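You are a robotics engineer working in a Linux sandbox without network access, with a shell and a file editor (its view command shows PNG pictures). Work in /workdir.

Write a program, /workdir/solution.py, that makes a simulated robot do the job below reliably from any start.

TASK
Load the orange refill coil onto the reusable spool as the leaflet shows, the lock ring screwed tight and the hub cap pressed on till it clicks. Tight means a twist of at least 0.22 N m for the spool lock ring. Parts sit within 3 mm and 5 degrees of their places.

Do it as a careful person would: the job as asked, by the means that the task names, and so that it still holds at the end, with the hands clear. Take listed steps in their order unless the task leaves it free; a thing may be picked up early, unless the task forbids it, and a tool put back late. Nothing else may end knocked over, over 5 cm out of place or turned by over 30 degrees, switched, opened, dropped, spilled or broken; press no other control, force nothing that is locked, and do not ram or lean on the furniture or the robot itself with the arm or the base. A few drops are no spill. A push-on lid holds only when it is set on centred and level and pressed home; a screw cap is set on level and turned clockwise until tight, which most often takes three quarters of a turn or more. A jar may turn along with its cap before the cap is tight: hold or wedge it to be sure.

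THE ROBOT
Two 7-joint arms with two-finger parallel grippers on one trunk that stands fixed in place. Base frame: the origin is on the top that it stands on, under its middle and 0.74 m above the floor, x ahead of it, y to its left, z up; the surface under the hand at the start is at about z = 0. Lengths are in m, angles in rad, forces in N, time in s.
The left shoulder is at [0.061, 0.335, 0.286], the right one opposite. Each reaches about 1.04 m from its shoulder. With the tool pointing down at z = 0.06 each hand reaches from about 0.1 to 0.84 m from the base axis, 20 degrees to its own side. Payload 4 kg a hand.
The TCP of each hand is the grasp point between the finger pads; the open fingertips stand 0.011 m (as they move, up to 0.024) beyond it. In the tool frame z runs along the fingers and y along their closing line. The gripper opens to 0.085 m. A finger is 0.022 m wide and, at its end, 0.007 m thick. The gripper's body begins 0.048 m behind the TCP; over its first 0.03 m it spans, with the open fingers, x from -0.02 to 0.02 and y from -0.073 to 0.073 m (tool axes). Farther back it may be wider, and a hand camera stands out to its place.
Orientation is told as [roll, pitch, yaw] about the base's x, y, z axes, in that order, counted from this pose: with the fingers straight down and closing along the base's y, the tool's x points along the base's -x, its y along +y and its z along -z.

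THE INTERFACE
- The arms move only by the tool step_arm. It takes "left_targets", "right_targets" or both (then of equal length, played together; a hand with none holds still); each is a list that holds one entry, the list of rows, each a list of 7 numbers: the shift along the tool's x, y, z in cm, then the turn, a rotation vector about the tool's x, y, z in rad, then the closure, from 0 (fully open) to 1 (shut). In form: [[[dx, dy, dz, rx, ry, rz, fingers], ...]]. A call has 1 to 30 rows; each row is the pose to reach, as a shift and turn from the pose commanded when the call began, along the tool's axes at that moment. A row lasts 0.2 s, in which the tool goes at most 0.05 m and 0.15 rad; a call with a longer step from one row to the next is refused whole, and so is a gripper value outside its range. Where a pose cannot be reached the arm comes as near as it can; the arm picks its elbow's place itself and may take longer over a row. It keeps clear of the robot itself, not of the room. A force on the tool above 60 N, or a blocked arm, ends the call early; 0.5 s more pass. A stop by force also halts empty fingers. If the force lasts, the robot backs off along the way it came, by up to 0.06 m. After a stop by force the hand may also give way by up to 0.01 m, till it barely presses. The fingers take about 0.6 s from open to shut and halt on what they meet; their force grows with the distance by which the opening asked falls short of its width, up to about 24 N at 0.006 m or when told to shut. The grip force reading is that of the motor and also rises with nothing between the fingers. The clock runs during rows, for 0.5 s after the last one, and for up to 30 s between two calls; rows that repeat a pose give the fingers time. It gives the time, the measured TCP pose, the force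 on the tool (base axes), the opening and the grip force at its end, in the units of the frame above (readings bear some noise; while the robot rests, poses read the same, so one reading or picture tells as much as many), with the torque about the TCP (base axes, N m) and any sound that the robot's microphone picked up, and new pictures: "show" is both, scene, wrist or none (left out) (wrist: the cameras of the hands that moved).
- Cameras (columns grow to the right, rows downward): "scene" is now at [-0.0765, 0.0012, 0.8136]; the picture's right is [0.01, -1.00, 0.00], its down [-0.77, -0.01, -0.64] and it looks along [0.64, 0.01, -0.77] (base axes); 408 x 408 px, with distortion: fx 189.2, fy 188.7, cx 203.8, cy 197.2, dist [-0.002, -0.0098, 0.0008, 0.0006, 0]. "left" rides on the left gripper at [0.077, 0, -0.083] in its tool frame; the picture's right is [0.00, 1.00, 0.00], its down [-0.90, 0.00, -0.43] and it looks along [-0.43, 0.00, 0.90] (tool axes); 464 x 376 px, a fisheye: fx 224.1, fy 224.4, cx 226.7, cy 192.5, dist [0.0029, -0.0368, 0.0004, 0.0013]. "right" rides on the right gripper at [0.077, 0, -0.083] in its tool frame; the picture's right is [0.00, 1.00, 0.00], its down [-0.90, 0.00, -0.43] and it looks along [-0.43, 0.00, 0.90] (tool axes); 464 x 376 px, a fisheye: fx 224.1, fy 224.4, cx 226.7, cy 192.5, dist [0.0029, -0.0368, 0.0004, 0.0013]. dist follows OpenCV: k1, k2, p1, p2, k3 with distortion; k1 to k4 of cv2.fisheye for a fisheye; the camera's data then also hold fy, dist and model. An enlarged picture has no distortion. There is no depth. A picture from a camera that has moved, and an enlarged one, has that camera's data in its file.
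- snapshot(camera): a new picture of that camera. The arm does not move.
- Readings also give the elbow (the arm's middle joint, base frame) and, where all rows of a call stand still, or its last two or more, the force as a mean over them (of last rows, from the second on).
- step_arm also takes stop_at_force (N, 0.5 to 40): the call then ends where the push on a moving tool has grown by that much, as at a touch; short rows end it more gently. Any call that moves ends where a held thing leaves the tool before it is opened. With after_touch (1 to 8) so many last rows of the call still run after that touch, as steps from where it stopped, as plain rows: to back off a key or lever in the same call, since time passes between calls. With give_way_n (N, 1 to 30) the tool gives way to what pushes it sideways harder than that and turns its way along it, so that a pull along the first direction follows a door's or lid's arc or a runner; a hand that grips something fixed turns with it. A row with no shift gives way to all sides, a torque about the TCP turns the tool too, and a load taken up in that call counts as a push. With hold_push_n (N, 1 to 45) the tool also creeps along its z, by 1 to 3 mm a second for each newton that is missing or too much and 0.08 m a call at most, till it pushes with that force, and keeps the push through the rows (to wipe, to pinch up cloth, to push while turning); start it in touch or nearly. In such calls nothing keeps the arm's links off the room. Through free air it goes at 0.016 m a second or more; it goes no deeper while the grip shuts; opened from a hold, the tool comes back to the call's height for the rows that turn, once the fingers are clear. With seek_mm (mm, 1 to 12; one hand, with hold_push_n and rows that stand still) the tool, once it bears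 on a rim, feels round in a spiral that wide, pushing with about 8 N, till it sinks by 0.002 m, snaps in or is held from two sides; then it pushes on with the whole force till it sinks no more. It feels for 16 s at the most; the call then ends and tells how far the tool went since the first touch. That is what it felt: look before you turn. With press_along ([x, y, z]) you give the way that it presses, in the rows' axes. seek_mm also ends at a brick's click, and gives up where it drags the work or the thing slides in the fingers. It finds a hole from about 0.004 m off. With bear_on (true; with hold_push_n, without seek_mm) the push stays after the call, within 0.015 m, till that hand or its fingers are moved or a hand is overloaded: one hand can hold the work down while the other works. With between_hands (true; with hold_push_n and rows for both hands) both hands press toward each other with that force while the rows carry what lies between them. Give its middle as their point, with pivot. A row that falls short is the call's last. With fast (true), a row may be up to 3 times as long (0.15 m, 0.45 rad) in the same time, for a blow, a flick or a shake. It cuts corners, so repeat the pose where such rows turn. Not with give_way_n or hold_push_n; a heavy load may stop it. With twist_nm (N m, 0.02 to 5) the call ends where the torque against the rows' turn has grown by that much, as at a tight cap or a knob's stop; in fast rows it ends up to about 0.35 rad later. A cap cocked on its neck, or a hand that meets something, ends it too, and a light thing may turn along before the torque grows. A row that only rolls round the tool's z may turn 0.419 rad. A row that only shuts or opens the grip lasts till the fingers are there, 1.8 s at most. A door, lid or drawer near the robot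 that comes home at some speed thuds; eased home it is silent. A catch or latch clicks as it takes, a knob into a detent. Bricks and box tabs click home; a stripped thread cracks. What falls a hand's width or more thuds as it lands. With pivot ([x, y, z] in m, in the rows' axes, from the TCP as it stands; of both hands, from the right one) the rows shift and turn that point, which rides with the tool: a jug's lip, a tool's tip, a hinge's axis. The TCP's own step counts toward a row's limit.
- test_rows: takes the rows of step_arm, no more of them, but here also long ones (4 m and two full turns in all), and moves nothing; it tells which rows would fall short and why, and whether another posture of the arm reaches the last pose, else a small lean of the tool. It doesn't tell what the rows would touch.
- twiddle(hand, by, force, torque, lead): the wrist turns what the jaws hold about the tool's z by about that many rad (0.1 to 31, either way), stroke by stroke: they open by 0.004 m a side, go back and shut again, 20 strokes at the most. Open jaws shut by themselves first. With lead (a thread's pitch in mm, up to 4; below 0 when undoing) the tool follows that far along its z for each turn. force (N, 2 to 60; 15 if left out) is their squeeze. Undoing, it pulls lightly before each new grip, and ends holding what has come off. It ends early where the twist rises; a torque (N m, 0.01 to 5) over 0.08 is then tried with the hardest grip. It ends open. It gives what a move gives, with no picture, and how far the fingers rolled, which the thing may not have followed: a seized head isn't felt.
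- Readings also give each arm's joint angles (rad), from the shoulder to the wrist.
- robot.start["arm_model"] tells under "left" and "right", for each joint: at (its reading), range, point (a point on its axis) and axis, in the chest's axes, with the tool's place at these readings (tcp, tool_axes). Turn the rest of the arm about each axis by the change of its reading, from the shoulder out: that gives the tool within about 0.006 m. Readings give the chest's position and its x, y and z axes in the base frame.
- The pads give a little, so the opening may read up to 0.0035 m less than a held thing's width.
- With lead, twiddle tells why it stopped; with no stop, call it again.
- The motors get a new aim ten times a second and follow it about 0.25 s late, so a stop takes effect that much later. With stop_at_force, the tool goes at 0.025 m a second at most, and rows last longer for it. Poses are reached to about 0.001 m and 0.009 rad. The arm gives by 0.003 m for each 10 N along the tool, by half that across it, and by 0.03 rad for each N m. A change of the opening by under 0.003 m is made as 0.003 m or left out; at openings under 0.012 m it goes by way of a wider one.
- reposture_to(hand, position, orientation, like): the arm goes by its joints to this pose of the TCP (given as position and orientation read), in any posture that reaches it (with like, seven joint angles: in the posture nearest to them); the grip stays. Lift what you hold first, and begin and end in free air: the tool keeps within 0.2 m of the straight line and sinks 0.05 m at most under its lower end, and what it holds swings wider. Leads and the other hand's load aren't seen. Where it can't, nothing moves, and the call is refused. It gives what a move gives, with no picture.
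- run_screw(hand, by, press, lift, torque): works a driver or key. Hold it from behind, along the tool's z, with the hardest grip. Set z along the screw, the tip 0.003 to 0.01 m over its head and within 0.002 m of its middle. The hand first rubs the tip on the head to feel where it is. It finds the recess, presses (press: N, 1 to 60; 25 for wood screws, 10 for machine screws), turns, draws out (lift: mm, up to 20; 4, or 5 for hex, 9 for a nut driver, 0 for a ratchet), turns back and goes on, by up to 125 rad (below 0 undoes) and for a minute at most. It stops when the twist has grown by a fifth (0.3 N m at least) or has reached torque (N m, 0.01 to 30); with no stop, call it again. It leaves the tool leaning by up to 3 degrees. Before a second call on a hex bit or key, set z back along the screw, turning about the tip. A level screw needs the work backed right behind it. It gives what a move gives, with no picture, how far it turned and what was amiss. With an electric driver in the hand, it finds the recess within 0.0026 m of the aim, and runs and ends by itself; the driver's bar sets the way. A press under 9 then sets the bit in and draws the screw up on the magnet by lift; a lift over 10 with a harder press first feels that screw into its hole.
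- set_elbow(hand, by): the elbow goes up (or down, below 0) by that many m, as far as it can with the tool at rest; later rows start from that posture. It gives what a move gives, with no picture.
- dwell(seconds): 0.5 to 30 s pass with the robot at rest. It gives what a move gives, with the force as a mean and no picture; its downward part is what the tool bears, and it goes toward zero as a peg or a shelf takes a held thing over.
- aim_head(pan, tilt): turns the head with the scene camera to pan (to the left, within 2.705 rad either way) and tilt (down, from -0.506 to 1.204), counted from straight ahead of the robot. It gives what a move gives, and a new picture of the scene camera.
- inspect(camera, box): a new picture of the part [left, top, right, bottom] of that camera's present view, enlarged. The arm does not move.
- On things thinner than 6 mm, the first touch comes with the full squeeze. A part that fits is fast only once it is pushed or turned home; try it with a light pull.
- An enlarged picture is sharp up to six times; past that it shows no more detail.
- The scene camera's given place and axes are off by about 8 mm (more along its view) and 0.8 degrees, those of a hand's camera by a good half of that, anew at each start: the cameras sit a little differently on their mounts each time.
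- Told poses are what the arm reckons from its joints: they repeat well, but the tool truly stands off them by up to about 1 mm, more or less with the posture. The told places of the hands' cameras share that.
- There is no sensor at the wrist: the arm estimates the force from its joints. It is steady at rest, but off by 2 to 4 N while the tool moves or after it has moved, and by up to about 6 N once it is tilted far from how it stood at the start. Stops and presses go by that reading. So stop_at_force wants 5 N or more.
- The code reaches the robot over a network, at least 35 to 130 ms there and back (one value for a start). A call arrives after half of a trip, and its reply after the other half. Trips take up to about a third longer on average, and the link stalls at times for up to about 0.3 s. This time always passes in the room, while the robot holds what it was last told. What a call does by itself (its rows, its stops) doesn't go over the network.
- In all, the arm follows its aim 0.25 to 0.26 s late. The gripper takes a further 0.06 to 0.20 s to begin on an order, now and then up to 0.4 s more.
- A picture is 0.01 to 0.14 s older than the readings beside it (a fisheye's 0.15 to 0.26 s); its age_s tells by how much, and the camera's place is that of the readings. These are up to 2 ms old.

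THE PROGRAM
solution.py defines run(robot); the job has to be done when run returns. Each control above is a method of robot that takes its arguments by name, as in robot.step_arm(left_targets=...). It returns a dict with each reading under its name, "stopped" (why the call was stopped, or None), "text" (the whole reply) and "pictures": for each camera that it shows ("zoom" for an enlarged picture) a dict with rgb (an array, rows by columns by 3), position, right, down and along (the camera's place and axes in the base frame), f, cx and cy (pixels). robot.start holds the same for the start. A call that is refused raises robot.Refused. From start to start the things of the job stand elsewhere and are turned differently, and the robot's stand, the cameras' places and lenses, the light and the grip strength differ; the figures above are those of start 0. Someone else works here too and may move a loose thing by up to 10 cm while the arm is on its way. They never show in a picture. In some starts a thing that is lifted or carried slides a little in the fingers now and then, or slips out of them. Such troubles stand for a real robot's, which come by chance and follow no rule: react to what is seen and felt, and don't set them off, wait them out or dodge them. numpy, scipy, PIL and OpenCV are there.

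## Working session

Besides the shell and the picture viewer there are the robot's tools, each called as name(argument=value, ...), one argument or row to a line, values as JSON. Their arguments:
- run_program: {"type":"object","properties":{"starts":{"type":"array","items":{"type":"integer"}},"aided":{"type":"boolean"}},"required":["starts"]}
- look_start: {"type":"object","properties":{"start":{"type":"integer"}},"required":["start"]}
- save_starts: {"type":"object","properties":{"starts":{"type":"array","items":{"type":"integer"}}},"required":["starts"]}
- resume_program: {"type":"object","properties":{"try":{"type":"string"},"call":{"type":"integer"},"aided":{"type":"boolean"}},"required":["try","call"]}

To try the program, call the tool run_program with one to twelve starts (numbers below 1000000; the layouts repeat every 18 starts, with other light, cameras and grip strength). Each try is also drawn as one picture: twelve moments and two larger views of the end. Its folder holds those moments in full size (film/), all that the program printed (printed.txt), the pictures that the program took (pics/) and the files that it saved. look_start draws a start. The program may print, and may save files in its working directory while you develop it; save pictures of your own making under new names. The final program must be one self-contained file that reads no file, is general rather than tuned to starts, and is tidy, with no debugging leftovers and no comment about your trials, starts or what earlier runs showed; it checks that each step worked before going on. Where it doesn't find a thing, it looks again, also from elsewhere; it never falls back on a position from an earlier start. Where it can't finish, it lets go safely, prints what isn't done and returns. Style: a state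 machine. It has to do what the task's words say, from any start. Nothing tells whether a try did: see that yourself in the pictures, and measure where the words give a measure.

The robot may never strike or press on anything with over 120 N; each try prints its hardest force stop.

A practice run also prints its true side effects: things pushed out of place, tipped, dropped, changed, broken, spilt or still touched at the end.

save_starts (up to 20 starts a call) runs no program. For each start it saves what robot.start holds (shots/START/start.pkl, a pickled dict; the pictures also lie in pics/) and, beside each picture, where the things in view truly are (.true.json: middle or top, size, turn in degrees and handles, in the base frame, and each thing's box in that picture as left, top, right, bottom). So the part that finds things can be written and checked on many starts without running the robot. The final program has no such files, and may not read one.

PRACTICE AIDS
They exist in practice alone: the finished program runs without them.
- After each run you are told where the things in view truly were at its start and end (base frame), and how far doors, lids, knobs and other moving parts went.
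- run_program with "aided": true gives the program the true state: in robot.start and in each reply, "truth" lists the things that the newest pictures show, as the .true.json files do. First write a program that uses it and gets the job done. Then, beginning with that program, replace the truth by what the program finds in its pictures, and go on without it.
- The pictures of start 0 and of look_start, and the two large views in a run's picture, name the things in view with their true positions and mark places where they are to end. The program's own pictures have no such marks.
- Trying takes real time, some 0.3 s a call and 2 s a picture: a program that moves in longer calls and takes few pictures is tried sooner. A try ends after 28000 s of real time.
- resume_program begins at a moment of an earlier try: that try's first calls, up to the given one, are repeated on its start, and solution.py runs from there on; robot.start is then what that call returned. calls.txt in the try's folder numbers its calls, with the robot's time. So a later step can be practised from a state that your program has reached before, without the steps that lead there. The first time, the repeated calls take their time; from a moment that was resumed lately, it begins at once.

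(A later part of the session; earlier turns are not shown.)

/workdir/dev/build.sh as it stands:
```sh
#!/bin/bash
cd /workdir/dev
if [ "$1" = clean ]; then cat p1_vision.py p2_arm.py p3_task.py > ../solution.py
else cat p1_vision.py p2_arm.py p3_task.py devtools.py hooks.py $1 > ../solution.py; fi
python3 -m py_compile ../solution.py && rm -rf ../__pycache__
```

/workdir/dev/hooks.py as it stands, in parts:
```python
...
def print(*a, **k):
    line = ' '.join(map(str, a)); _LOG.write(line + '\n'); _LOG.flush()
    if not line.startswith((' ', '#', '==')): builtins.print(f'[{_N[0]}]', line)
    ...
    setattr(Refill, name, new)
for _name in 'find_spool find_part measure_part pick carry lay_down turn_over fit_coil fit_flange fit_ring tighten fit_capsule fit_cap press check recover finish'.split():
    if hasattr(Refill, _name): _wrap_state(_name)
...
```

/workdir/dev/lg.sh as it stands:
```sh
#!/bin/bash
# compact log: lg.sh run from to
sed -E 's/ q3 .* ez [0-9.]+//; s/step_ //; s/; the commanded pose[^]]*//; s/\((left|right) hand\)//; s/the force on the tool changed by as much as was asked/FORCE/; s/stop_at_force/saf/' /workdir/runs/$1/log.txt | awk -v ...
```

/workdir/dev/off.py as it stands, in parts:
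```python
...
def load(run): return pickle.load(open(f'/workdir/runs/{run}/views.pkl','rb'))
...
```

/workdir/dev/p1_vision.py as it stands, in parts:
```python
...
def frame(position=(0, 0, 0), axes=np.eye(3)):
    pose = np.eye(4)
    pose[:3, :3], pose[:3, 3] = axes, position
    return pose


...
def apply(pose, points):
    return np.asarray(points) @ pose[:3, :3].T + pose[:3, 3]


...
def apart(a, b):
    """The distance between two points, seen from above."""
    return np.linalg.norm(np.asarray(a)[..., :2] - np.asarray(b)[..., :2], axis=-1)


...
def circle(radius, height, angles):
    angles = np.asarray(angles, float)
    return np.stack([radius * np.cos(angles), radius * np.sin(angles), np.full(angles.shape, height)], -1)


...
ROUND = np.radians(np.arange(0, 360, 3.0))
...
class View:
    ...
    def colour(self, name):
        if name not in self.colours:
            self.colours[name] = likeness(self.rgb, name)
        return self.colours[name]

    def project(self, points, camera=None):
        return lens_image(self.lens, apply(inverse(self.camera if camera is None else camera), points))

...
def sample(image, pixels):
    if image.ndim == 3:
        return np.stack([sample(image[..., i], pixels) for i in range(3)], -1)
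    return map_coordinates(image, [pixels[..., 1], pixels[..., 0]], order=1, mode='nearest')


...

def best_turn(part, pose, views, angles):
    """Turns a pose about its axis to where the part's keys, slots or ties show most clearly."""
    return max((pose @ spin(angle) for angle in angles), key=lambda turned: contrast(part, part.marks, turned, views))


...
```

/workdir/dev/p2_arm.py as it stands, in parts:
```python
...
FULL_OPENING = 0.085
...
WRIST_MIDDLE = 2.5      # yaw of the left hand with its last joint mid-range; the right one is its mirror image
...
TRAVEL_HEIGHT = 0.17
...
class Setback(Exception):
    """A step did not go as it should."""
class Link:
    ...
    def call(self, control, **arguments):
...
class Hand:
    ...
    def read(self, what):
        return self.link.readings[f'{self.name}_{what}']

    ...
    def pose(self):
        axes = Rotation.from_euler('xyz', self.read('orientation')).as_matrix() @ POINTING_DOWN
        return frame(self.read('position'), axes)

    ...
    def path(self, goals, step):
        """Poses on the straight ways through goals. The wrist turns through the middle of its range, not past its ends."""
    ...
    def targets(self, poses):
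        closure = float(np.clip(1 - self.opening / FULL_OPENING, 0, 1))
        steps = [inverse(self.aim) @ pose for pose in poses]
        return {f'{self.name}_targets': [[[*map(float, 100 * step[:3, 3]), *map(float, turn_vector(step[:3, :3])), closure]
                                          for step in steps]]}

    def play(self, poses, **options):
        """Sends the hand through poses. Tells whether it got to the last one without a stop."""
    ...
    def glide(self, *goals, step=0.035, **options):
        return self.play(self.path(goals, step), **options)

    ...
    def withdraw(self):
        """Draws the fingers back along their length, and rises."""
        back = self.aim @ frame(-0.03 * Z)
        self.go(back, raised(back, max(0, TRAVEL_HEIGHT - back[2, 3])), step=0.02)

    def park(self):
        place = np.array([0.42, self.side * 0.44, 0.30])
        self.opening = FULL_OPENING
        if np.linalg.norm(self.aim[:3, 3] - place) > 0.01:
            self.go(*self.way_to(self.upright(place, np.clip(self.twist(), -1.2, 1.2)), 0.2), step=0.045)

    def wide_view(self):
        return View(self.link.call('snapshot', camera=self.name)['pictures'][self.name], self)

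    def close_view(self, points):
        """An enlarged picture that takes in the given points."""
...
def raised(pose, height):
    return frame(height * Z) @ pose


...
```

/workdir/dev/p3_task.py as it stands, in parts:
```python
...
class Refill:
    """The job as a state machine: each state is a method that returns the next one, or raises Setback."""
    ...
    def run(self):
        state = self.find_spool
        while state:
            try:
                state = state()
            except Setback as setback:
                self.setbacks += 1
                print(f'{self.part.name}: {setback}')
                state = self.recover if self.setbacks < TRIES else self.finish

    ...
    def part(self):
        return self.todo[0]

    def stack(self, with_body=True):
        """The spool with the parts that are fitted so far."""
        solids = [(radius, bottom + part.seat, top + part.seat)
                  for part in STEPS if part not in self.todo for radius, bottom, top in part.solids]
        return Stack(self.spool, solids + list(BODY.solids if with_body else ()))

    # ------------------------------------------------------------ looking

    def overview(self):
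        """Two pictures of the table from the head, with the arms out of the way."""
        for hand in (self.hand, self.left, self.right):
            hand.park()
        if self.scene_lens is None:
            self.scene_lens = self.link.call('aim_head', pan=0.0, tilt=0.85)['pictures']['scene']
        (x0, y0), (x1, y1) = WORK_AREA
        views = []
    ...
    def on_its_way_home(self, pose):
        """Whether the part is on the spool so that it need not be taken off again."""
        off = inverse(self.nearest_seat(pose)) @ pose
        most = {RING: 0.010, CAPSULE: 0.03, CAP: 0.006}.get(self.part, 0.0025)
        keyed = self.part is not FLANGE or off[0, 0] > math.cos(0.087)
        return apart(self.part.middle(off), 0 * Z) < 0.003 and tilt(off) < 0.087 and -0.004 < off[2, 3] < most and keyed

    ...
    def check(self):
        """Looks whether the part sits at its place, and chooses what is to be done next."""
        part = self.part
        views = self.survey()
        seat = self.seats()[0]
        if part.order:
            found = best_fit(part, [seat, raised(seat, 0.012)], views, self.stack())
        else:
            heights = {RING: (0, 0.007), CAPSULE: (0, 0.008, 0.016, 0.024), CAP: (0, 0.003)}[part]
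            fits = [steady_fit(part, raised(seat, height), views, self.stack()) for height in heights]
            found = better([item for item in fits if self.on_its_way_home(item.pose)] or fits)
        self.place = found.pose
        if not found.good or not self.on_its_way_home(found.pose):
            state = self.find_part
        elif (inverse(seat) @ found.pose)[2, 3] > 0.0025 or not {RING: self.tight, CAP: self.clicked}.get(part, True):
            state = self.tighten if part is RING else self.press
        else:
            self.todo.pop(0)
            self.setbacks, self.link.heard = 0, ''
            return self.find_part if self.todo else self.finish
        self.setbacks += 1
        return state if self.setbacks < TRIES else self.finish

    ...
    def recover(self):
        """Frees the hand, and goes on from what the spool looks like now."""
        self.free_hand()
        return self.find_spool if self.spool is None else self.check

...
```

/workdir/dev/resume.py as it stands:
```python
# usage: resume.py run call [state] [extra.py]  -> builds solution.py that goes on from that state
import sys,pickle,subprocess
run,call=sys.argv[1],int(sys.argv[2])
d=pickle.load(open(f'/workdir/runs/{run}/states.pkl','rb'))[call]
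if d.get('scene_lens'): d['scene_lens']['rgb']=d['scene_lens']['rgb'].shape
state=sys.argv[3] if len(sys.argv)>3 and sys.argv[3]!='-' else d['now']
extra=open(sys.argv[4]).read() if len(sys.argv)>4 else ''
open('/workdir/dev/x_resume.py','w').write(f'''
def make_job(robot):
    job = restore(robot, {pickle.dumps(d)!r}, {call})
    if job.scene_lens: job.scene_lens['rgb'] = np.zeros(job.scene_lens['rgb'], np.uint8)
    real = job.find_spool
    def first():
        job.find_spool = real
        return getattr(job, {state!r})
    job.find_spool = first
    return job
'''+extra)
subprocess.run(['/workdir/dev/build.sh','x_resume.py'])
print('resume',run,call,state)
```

View /workdir/runs/013_start8/film.png

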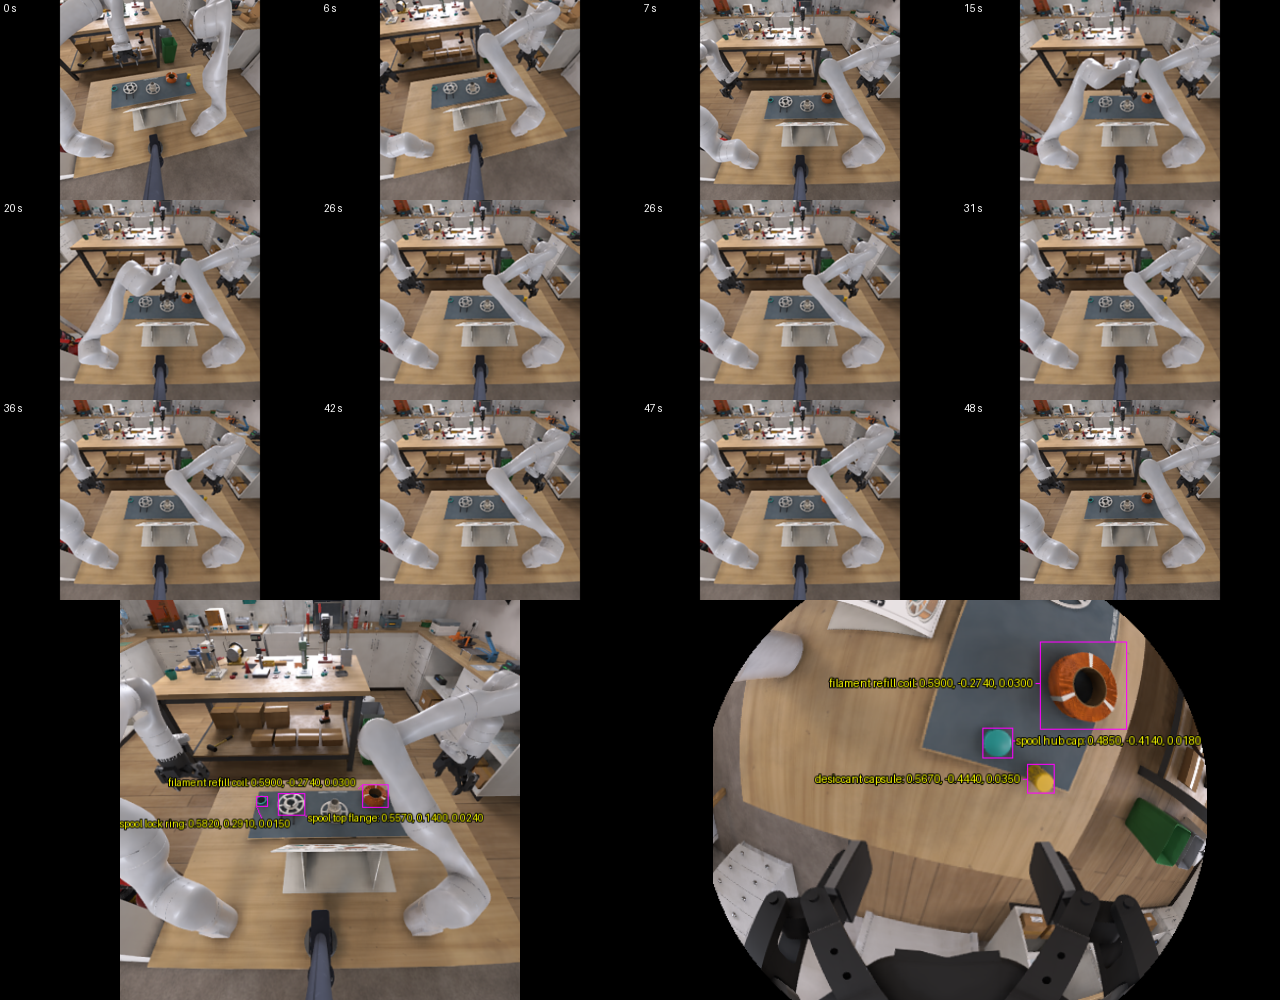

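save_starts(
  starts=[100,101,102,103,104,105,106,107,108,109,110,111,112,113,114,115,116,117,118,119],
)

```text
shots/100: start.pkl, pics/000_scene.true.json, pics/000_right.true.json, pics/000_left.true.json
shots/101: start.pkl, pics/000_scene.true.json, pics/000_right.true.json, pics/000_left.true.json
shots/102: start.pkl, pics/000_scene.true.json, pics/000_right.true.json, pics/000_left.true.json
shots/103: start.pkl, pics/000_scene.true.json, pics/000_right.true.json, pics/000_left.true.json
shots/104: start.pkl, pics/000_scene.true.json, pics/000_right.true.json, pics/000_left.true.json
shots/105: start.pkl, pics/000_scene.true.json, pics/000_right.true.json, pics/000_left.true.json
shots/106: start.pkl, pics/000_scene.true.json, pics/000_right.true.json, pics/000_left.true.json
shots/107: start.pkl, pics/000_scene.true.json, pics/000_right.true.json, pics/000_left.true.json
shots/108: start.pkl, pics/000_scene.true.json, pics/000_right.true.json, pics/000_left.true.json
shots/109: start.pkl, pics/000_scene.true.json, pics/000_right.true.json, pics/000_left.true.json
shots/110: start.pkl, pics/000_scene.true.json, pics/000_right.true.json, pics/000_left.true.json
shots/111: start.pkl, pics/000_scene.true.json, pics/000_right.true.json, pics/000_left.true.json
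shots/112: start.pkl, pics/000_scene.true.json, pics/000_right.true.json, pics/000_left.true.json
shots/113: start.pkl, pics/000_scene.true.json, pics/000_right.true.json, pics/000_left.true.json
shots/114: start.pkl, pics/000_scene.true.json, pics/000_right.true.json, pics/000_left.true.json
shots/115: start.pkl, pics/000_scene.true.json, pics/000_right.true.json, pics/000_left.true.json
shots/116: start.pkl, pics/000_scene.true.json, pics/000_right.true.json, pics/000_left.true.json
shots/117: start.pkl, pics/000_scene.true.json, pics/000_right.true.json, pics/000_left.true.json
shots/118: start.pkl, pics/000_scene.true.json, pics/000_right.true.json, pics/000_left.true.json
shots/119: start.pkl, pics/000_scene.true.json, pics/000_right.true.json, pics/000_left.true.json
```

```bash
cd /workdir; cat > /tmp/j.py <<'E'
import pickle,glob,numpy as np
np.set_printoptions(precision=2,suppress=True,linewidth=220,sign=' ')
for f in sorted(glob.glob('shots/*/start.pkl'),key=lambda f:int(f.split('/')[1])):
    s=pickle.load(open(f,'rb'))
    print(f.split('/')[1].rjust(3),*[np.array(s[h+'_'+k]) for h in('left','right') for k in('position','orientation','joint angles')])
print([j['range'] for j in s['arm_model']['left']['joints']] if 'joints' in s['arm_model']['left'] else s['arm_model']['left'])
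E
python3 /tmp/j.py | sed 's/  */ /g'
```

```text
 0 [ 0.45 0.1 0.29] [ 0. -0. 0.] [ 0.17 0.4 -0.53 1.46 0.2 1.33 2.43] [ 0.5 -0.34 0.25] [-0. -0. 0.] [-0.67 0.57 -1.05 1.59 0.52 1.27 2.68]
 1 [ 0.44 0.15 0.28] [ 0. 0. 0.] [-0.09 0.39 -0.77 1.57 0.28 1.29 2.42] [ 0.41 -0.21 0.37] [ 0. -0. 0.] [-0.59 0.35 -1.29 1.49 0.34 1.55 2.46]
 2 [ 0.46 0.04 0.37] [ 0. 0. 0.] [ 0.55 0.45 -0.15 1.07 0.07 1.62 2.46] [ 0.39 -0.24 0.32] [ 0. -0. -0.] [-0.76 0.33 -1.35 1.68 0.33 1.39 2.5 ]
 3 [ 0.45 0.1 0.27] [ 0. 0. 0.] [ 0.22 0.41 -0.46 1.52 0.19 1.26 2.44] [ 0.45 -0.3 0.27] [-0. -0. -0.] [-0.81 0.72 -1.55 1.69 0.73 1.47 2.32]
 4 [ 0.43 0.16 0.27] [ 0. 0. 0.] [-0.11 0.36 -0.73 1.63 0.25 1.25 2.46] [ 0.43 -0.17 0.32] [ 0. -0. -0.] [-0.19 0.3 -0.79 1.54 0.22 1.38 2.52]
 5 [ 0.45 0.11 0.31] [ 0. -0. 0.] [ 0.1 0.4 -0.62 1.44 0.23 1.38 2.41] [ 0.48 -0.25 0.33] [ 0. 0. 0.] [-0.58 0.6 -1.35 1.41 0.58 1.58 2.42]
 6 [ 0.43 0.16 0.31] [ 0. 0. 0.] [-0.18 0.36 -0.87 1.54 0.28 1.37 2.43] [ 0.49 -0.23 0.26] [ 0. 0. 0.] [-0.38 0.53 -0.95 1.53 0.44 1.31 2.51]
 7 [ 0.45 0.1 0.28] [ 0. 0. 0.] [ 0.2 0.42 -0.5 1.48 0.21 1.29 2.42] [ 0.41 -0.22 0.35] [ 0. -0. 0.] [-0.63 0.35 -1.3 1.55 0.33 1.5 2.47]
 8 [ 0.46 0.06 0.37] [ 0. 0. 0.] [ 0.45 0.41 -0.24 1.14 0.1 1.6 2.47] [ 0.52 -0.44 0.31] [ 0. -0. 0.] [ 0.34 0.52 0.99 1.35 -0.43 1.5 -2.53]
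 9 [ 0.43 0.18 0.34] [ 0. 0. 0.] [-0.02 0.25 -0.55 1.51 0.13 1.42 2.61] [ 0.48 -0.25 0.33] [ 0. -0. 0.] [-0.52 0.5 -1.15 1.42 0.46 1.51 2.54]
 10 [ 0.44 0.14 0.29] [ 0. 0. 0.] [ 0.12 0.32 -0.46 1.55 0.15 1.3 2.54] [ 0.48 -0.26 0.33] [ 0. -0. 0.] [-0.6 0.6 -1.37 1.42 0.59 1.58 2.42]
 11 [ 0.37 0.09 0.37] [ 0. 0. 0.] [ 0.41 0.2 -0.32 1.46 0.06 1.49 2.41] [ 0.48 -0.32 0.3 ] [ 0. -0. -0.] [-0.74 0.57 -1.26 1.51 0.54 1.46 2.6 ]
 12 [ 0.44 0.14 0.32] [ 0. 0. 0.] [ 0.15 0.31 -0.43 1.48 0.13 1.38 2.55] [ 0.41 -0.22 0.35] [ 0. -0. 0.] [-0.64 0.35 -1.3 1.56 0.34 1.49 2.47]
 13 [ 0.41 0.21 0.36] [ 0. 0. 0.] [-0.53 0.34 -1.2 1.5 0.31 1.52 2.47] [ 0.42 -0.18 0.32] [ 0. 0. 0.] [-0.35 0.35 -1.01 1.58 0.3 1.38 2.45]
 14 [ 0.44 0.14 0.31] [ 0. -0. 0.] [ 0.01 0.35 -0.64 1.51 0.21 1.35 2.47] [ 0.49 -0.23 0.29] [ 0. 0. 0.] [-0.37 0.49 -0.94 1.47 0.4 1.38 2.55]
 15 [ 0.44 0.13 0.29] [ 0. 0. 0.] [ 0.14 0.35 -0.48 1.52 0.17 1.31 2.5 ] [ 0.38 -0.27 0.32] [ 0. 0. 0.] [-0.98 0.35 -1.53 1.75 0.35 1.39 2.52]
 16 [ 0.44 0.15 0.28] [ 0. 0. 0.] [ 0.05 0.34 -0.55 1.59 0.18 1.27 2.51] [ 0.43 -0.17 0.33] [ 0. 0. 0.] [-0.16 0.32 -0.79 1.52 0.23 1.4 2.5 ]
 17 [ 0.42 0.19 0.31] [ 0. 0. 0.] [-0.07 0.25 -0.56 1.62 0.13 1.31 2.63] [ 0.42 -0.19 0.32] [ 0. -0. 0.] [-0.28 0.28 -0.85 1.59 0.21 1.36 2.55]
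100 [ 0.43 0.16 0.27] [ 0. 0. 0.] [-0.16 0.38 -0.81 1.64 0.28 1.25 2.44] [ 0.43 -0.16 0.36] [ 0. -0. 0.] [-0.16 0.31 -0.82 1.41 0.23 1.52 2.5 ]
101 [ 0.44 0.12 0.28] [ 0. 0. -0.] [ 0.12 0.38 -0.54 1.52 0.2 1.29 2.46] [ 0.46 -0.29 0.29] [ 0. 0. 0.] [-0.77 0.68 -1.51 1.61 0.68 1.5 2.36]
102 [ 0.43 0.15 0.34] [ 0. 0. 0.] [-0.01 0.31 -0.62 1.44 0.18 1.45 2.52] [ 0.46 -0.29 0.35] [ 0. -0. -0.] [-0.76 0.53 -1.41 1.46 0.53 1.58 2.52]
103 [ 0.44 0.14 0.35] [ 0. 0. 0.] [ 0.06 0.33 -0.59 1.39 0.18 1.48 2.5 ] [ 0.43 -0.15 0.28] [ 0. 0. 0.] [-0.05 0.36 -0.68 1.61 0.24 1.26 2.47]
104 [ 0.43 0.16 0.32] [ 0. 0. 0.] [-0.09 0.31 -0.7 1.52 0.2 1.38 2.52] [ 0.49 -0.24 0.26] [ 0. -0. 0.] [-0.44 0.52 -1. 1.56 0.45 1.31 2.52]
105 [ 0.37 0.07 0.35] [ 0. -0. 0.] [ 0.42 0.23 -0.35 1.47 0.08 1.45 2.37] [ 0.48 -0.25 0.31] [ 0. 0. 0.] [-0.48 0.48 -1.04 1.47 0.41 1.43 2.57]
106 [ 0.43 0.17 0.33] [ 0. 0. 0.] [-0.03 0.27 -0.57 1.53 0.14 1.39 2.59] [ 0.48 -0.26 0.32] [-0. -0. -0.] [-0.59 0.59 -1.32 1.47 0.57 1.52 2.43]
107 [ 0.42 0.2 0.27] [ 0. -0. 0.] [-0.17 0.28 -0.67 1.72 0.18 1.21 2.59] [ 0.48 -0.26 0.29] [ 0. -0. 0.] [-0.5 0.48 -1.03 1.54 0.42 1.36 2.57]
108 [ 0.43 0.15 0.32] [ 0. -0. 0.] [ 0.05 0.31 -0.54 1.51 0.16 1.36 2.54] [ 0.5 -0.34 0.24] [ 0. 0. 0.] [ 0.56 0.44 0.84 1.64 -0.35 1.22 -2.78]
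109 [ 0.44 0.13 0.32] [ 0. 0. 0.] [ 0.1 0.34 -0.54 1.44 0.18 1.4 2.49] [ 0.42 -0.2 0.35] [ 0. 0. 0.] [-0.51 0.38 -1.25 1.51 0.36 1.51 2.4 ]
110 [ 0.46 0.05 0.37] [ 0. 0. 0.] [ 0.48 0.43 -0.22 1.11 0.09 1.61 2.46] [ 0.49 -0.37 0.29] [-0. -0. 0.] [ 0.68 0.49 1.21 1.56 -0.46 1.41 -2.58]
111 [ 0.54 0.06 0.29] [ 0. 0. 0.] [ 0.3 0.64 -0.42 1.08 0.25 1.47 2.47] [ 0.45 -0.38 0.28] [-0. 0. 0.] [ 0.63 0.33 1.02 1.69 -0.29 1.29 -2.69]
112 [ 0.36 0.11 0.36] [ 0. 0. 0.] [ 0.33 0.16 -0.37 1.5 0.06 1.49 2.44] [ 0.47 -0.27 0.35] [ 0. 0. 0.] [-0.67 0.59 -1.44 1.4 0.58 1.64 2.45]
113 [ 0.43 0.17 0.31] [ 0. 0. 0.] [ 0.03 0.26 -0.47 1.58 0.12 1.33 2.62] [ 0.5 -0.21 0.28] [ 0. -0. 0.] [-0.32 0.56 -0.97 1.46 0.46 1.37 2.47]
114 [ 0.44 0.14 0.29] [ 0. -0. -0.] [ 0.07 0.33 -0.54 1.55 0.18 1.3 2.52] [ 0.47 -0.28 0.34] [ 0. 0. 0.] [-0.7 0.56 -1.39 1.47 0.55 1.56 2.48]
115 [ 0.45 0.1 0.32] [ 0. 0. 0.] [ 0.24 0.38 -0.44 1.38 0.16 1.41 2.46] [ 0.47 -0.28 0.32] [ 0. -0. 0.] [-0.7 0.57 -1.37 1.52 0.56 1.5 2.48]
116 [ 0.37 0.07 0.34] [-0. 0. 0.] [ 0.07 0.33 -0.87 1.47 0.25 1.45 2.19] [ 0.35 -0.3 0.37] [ 0. 0. 0.] [ 1.9 -0.56 1.1 1.74 0.49 1.67 2.32]
117 [ 0.36 0.1 0.35] [ 0. 0. 0.] [ 0.29 0.2 -0.44 1.53 0.08 1.43 2.4 ] [ 0.4 -0.23 0.37] [ 0. -0. 0.01] [-0.74 0.29 -1.33 1.54 0.28 1.52 2.55]
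118 [ 0.44 0.13 0.3 ] [-0. -0. 0.] [-0.06 0.4 -0.78 1.51 0.28 1.34 2.4 ] [ 0.41 -0.21 0.35] [ 0. 0. 0.01] [-0.61 0.36 -1.29 1.56 0.34 1.48 2.45]
119 [ 0.37 0.09 0.35] [ 0. 0. 0.] [ 0.42 0.21 -0.32 1.5 0.07 1.44 2.4 ] [ 0.5 -0.22 0.29] [ 0. 0. 0.] [-0.39 0.57 -1.09 1.44 0.51 1.43 2.44]
{'at': [0.4215, 0.21206, -0.3173, 1.50203, 0.06685, 1.43867, 2.40087], 'range': [[-3.05433, 3.05433], [-2.19911, 2.19911], [-3.05433, 3.05433], [0.03491, 2.53073], [-3.05433, 3.05433], [-2.04204, 2.04204], [-3.05433, 3.05433]], 'point': [[0.06, 0.33, -0.1283], [0.0622, 0.3349, 0.0], [0.1052, 0.3226, 0.2057], [0.1414, 0.2998, 0.4118], [0.2896, 0.1556, 0.3846], [0.3669, 0.0846, 0.3706], [0.3668, 0.0846, 0.2031]], 'axis': [[0.0, 0.0, -1.0], [0.4091, 0.9125, 0.0], [0.1921, -0.0861, 0.9776], [0.667, 0.7421, -0.0657], [0.7313, -0.669, -0.1324], [0.675, 0.7378, 0.0005], [-0.0002, 0.0009, -1.0]], 'slides': [False, False, False, False, False, False, False], 'tcp': [0.3667, 0.0847, 0.0611], 'tool_axes': [[-1.0, 0.0003, 0.0002], [0.0003, 1.0, 0.0009], [-0.0002, 0.0009, -1.0]]}
```

```bash
cd /workdir; for x in "4 62 78" "11 132 148" "12 55 70" "15 92 106"; do set -- $x; echo "--- start $1"; dev/lg.sh 013_start$1 $2 $3 | grep -v "w 0.08[45]" | sed -E 's/ T \[[^]]*\]//; s/ mid \[[^]]*\]//' | cut -c1-190; done
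```

```text
--- start 4
  63 l t=87.0 [0.6618, 0.2253, 0.0328] [0.108, -0.04, 1.96] F [0.1, 1.1, -0.4] w 0.0684 {'saf': 10} 
  64 l t=88.7 [0.6618, 0.2253, 0.0333] [0.112, -0.04, 1.96] F [1.1, -0.2, 0.2] w 0.056  
  65 l t=89.9 [0.6618, 0.2253, 0.0532] [0.11, -0.04, 1.96] F [0.0, 1.6, -1.1] w 0.0236  ['stopped in row 3 : the held thing left the tool]
# pick top flange [0.6586 0.2256 0.0074] tilt 6.86 (6.84 0.03) yaw 110.19 q 0.84 [6] TRUE [0.659, 0.225, 0.015] yaw 20.0 tilt 7
top flange: it slipped out of the fingers
== recover (top flange) after call 65
  66 l t=91.3 [0.6616, 0.2253, 0.053] [0.112, -0.04, 1.96] F [-0.2, 1.3, -1.0] w 0.032  
  67 l t=93.5 [0.6654, 0.2254, 0.17] [0.11, -0.04, 1.958] F [-0.6, 0.5, -0.2] w 0.032  
== check (top flange) after call 67
# survey spool body [0.5102 -0.0196 0.0096] tilt 0.00 (0.00 -0.00) yaw 0.11 q 1.00 [7] TRUE [0.51, -0.02, 0.048] yaw 90.0 tilt 0
# best 0.1s top flange [0.5098 -0.0198 0.0554] tilt 22.46 (20.92 6.44) yaw -1.19 q 0.07 [8] TRUE [0.659, 0.225, 0.015] yaw 20.0 tilt 7
== find_part (top flange) after call 71
== measure_part (top flange) after call 74
# best 0.2s top flange [0.6580 0.2253 0.0082] tilt 6.79 (6.77 0.12) yaw 109.53 q 0.82 [9] TRUE [0.659, 0.225, 0.015] yaw 20.0 tilt 7
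== pick (top flange) after call 80
# take it cost 0.02 of best 0.02 twist, lean (-0.5625107911985445, array([-0.0021,  0.1185,  0.    ]))
--- start 11
  132 r t=261.7 [0.5521, -0.3508, 0.0724] [0.0, -0.002, -2.939] F [0.7, 0.4, 0.8] w 0.0424 {'saf': 10} 
  133 r t=262.9 [0.5522, -0.3508, 0.0727] [-0.002, -0.002, -2.939] F [0.6, 0.3, 1.1] w 0.03  
  134 r t=264.1 [0.552, -0.351, 0.093] [0.0, -0.002, -2.939] F [0.5, 0.8, -1.7] w 0.03  
# pick desiccant capsule [0.5528 -0.3512 0.0093] tilt 0.15 (0.15 0.03) yaw 0.78 q 0.96 [16] TRUE [0.553, -0.351, 0.055] yaw 138.0 tilt 1
== carry (desiccant capsule) after call 134
  135 r t=267.4 [0.525, -0.1144, 0.1188] [0.001, -0.002, -2.956] F [0.0, -0.5, -0.6] w 0.0  ['stopped in row 14 : the held thing left the tool]
desiccant capsule: it slipped out of the fingers
== recover (desiccant capsule) after call 135
  136 r t=268.8 [0.525, -0.1147, 0.1192] [0.0, -0.002, -2.956] F [0.4, -0.5, -0.4] w 0.008  
  137 r t=270.4 [0.5252, -0.1141, 0.1701] [0.0, -0.002, -2.956] F [0.9, 0.8, -1.8] w 0.008  
== check (desiccant capsule) after call 137
# survey spool body [0.5097 0.0275 0.0087] tilt 0.00 (0.00 0.00) yaw -0.98 q 0.80 [17] TRUE [0.51, 0.027, 0.048] yaw 89.0 tilt 0
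# check desiccant capsule [0.5100 0.0275 0.0422] tilt 0.00 (-0.00 0.00) yaw -0.98 q 0.46 [18] TRUE [0.532, -0.17, 0.035] yaw 143.0 tilt 0
== find_part (desiccant capsule) after call 141
== measure_part (desiccant capsule) after call 144
# best 0.1s desiccant capsule [0.5318 -0.1701 0.0091] tilt 0.09 (0.09 -0.00) yaw -1.60 q 1.00 [19] TRUE [0.532, -0.17, 0.035] yaw 143.0 tilt 0
== pick (desiccant capsule) after call 150
# take it cost 0.00 of best 0.00 twist, lean (-0.4793376606275128, array([ 0.    ,  0.0015, -0.    ]))
--- start 12
  55 r t=75.6 [0.4436, -0.1423, 0.0643] [-0.002, 0.004, -1.953] F [0.9, -0.1, 0.8] w 0.0387 {'saf': 10} 
  56 r t=76.9 [0.4435, -0.1424, 0.0644] [-0.004, 0.004, -1.953] F [-0.2, 0.5, 1.1] w 0.0267  
  57 r t=78.1 [0.4433, -0.1424, 0.0841] [-0.006, 0.002, -1.953] F [0.8, -2.1, -3.2] w 0.0267  
# pick refill coil [0.4830 -0.1578 0.0087] tilt 0.34 (0.10 -0.33) yaw 20.87 q 0.71 [5] TRUE [0.482, -0.159, 0.05] yaw -10.0 tilt 0
== carry (refill coil) after call 57
  58 r t=79.4 [0.4405, -0.1124, 0.151] [0.002, 0.0, -2.03] F [1.5, -2.9, 0.2] w 0.0  ['stopped in row 4 : the held thing left the tool]
refill coil: it slipped out of the fingers
== recover (refill coil) after call 58
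  59 r t=80.7 [0.4405, -0.1124, 0.1506] [0.0, 0.0, -2.028] F [0.9, -1.8, 0.3] w 0.008  
  60 r t=81.9 [0.4403, -0.1127, 0.1813] [0.002, 0.0, -2.028] F [0.0, -0.7, 0.4] w 0.008  
== check (refill coil) after call 60
# survey spool body [0.4609 -0.0202 0.0094] tilt 0.00 (0.00 0.00) yaw -0.34 q 1.00 [6] TRUE [0.46, -0.02, 0.048] yaw 90.0 tilt 0
# best 0.1s refill coil [0.4598 -0.0259 0.0270] tilt 3.31 (-1.95 -2.68) yaw -0.24 q 0.11 [7] TRUE [0.454, -0.144, 0.03] yaw -11.0 tilt 0
== find_part (refill coil) after call 64
== measure_part (refill coil) after call 67
--- start 15
  92 l t=122.9 [0.5829, 0.3544, 0.031] [-0.002, 0.002, -2.716] F [-1.0, 1.6, -0.5] w 0.068 {'saf': 10} 
  93 l t=124.8 [0.5826, 0.3546, 0.0319] [-0.002, 0.002, -2.717] F [-1.4, 1.1, -1.8] w 0.0557  
  94 l t=126.0 [0.5826, 0.3546, 0.0516] [-0.002, 0.002, -2.717] F [0.8, 0.5, -0.1] w 0.0557  
# pick lock ring [0.5831 0.3539 0.0090] tilt 0.42 (-0.42 0.02) yaw -0.07 q 0.96 [11] TRUE [0.583, 0.354, 0.035] yaw 166.0 tilt 0
== carry (lock ring) after call 94
  95 l t=129.8 [0.5319, 0.0987, 0.1022] [-0.002, 0.003, -2.717] F [0.6, 0.6, -0.5] w 0.0  ['stopped in row 15 : the held thing left the tool]
lock ring: it slipped out of the fingers
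== recover (lock ring) after call 95
  96 l t=131.0 [0.5317, 0.0986, 0.1022] [-0.002, 0.003, -2.717] F [0.7, -0.5, -0.2] w 0.008  
  97 l t=132.6 [0.5315, 0.099, 0.1701] [-0.002, 0.003, -2.717] F [0.7, 1.2, -0.7] w 0.008  
== check (lock ring) after call 97
# survey spool body [0.5097 -0.0198 0.0094] tilt 0.00 (0.00 0.00) yaw 0.02 q 0.72 [12] TRUE [0.51, -0.02, 0.048] yaw 90.0 tilt 0
# check lock ring [0.5096 -0.0195 0.0760] tilt 0.00 (-0.00 0.00) yaw 0.07 q 0.25 [13] TRUE [0.542, 0.113, 0.015] yaw 166.0 tilt 0
== find_part (lock ring) after call 101
== measure_part (lock ring) after call 104
```

```bash
cd /workdir/dev; python3 - <<'E'
def rep(a,b):
    global s
    assert s.count(a)==1,(s.count(a),a)
    s=s.replace(a,b)
s=open('p2_arm.py').read()
rep('''        back = self.aim @ frame(-0.03 * Z)
        self.go(back, raised(back, max(0, TRAVEL_HEIGHT - back[2, 3])), step=0.02)
''','''        back = self.aim @ frame(-0.03 * Z)
        if not self.glide(back, raised(back, max(0, TRAVEL_HEIGHT - back[2, 3])), step=0.02):
            if self.pose[2, 3] < TRAVEL_HEIGHT - 0.03:
                raise Setback(f'the {self.name} hand cannot draw back')
            self.unwind()

    def unwind(self):
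        """Takes the arm aside by its joints, to a posture with the elbow up and the wrist mid-range."""
        self.glide(raised(self.aim, max(0, 0.37 - self.aim[2, 3])))
        self.link.call('reposture_to', hand=self.name, position=[0.44, self.side * 0.44, 0.37],
                       orientation=[0.0, 0.0, self.side * WRIST_MIDDLE], like=[-self.side * 0.3, 0.25, 0, 1.5, 0, 1.4, 0])
        self.aim = self.pose
''')
open('p2_arm.py','w').write(s)
s=open('p3_task.py').read()
rep('''        state = self.find_spool
        while state:''','''        state = self.begin
        while state:''')
rep('''    # ------------------------------------------------------------ looking
''','''    def begin(self):
        for hand in (self.right, self.left):
            self.hand = hand
            hand.unwind()
        return self.find_spool

    # ------------------------------------------------------------ looking
''')
rep("return self.find_spool if self.spool is None else self.check","return self.begin if self.spool is None else self.check")
rep("        if not found.good or not self.on_its_way_home(found.pose):","        if not (found.good and coloured(part, found.pose, views) and self.on_its_way_home(found.pose)):")
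open('p3_task.py','w').write(s)
s=open('p1_vision.py').read()
rep('''def best_turn(''','''def coloured(part, pose, views):
    """Whether the pictures have the part's colour where its top would be."""
    top = apply(pose, circle(0.8 * part.radius, part.height, ROUND))
    return part.colour == 'white' or all(np.median(sample(view.colour(part.colour), view.project(top))) > 0.4 for view in views)


def best_turn(''')
open('p1_vision.py','w').write(s)
s=open('hooks.py').read()
rep("'find_spool find_part","'begin find_spool find_part")
open('hooks.py','w').write(s)
s=open('resume.py').read()
s=s.replace("job.find_spool","job.begin")
open('resume.py','w').write(s)
E
cat > x_drop.py <<'E'

# ---- practice: let each part go once, late on its way to the spool
_RNG = np.random.default_rng()
_DROPPED = set()
_carry_to = Refill.carry_to
def _dropping(self, goal):
    if self.now != 'carry' or self.part in _DROPPED: return _carry_to(self, goal)
    _DROPPED.add(self.part)
    hand = self.hand
    def go(*goals, step=0.035, within=0):
        poses = hand.path(goals, step)
        d = [apart((p @ self.grip)[:3, 3], self.spool[:3, 3]) for p in poses]
        want = _RNG.uniform(0, 0.075 + self.part.radius)
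        k = max(1, next(i for i, x in enumerate(d) if x <= want + 0.001) - 1)
        first = max(0, k - 12)
        if first: hand.play(poses[:first])
        rows = (poses + [poses[-1]] * 3)[first:k + 3]
        t = hand.targets(rows)
        for r in t[hand.name + '_targets'][0][k - first:]: r[6] = 1 - (hand.width + 0.008) / FULL_OPENING
        self.link.call('step_arm', **t)
        hand.aim, hand.held_width, hand.opening = hand.pose, None, hand.width
        self.link.call('dwell', seconds=1.5)
        r = self.link.call('snapshot', camera='scene')
        t = [x for x in r['truth'] if self.part.name in x['name']]
        print('DROP', self.part.name, 'at %.3f' % want, 'lands', t and ('%.3f from spool' % apart(t[0]['centre'], self.spool[:3, 3]), t[0]['centre'], 'tilt', t[0]['tilt']))
        raise Setback('let go')
    hand.go = go
    try: _carry_to(self, goal)
    finally: del hand.go
Refill.carry_to = _dropping
E
./build.sh x_drop.py
```

```text
(no output)
```

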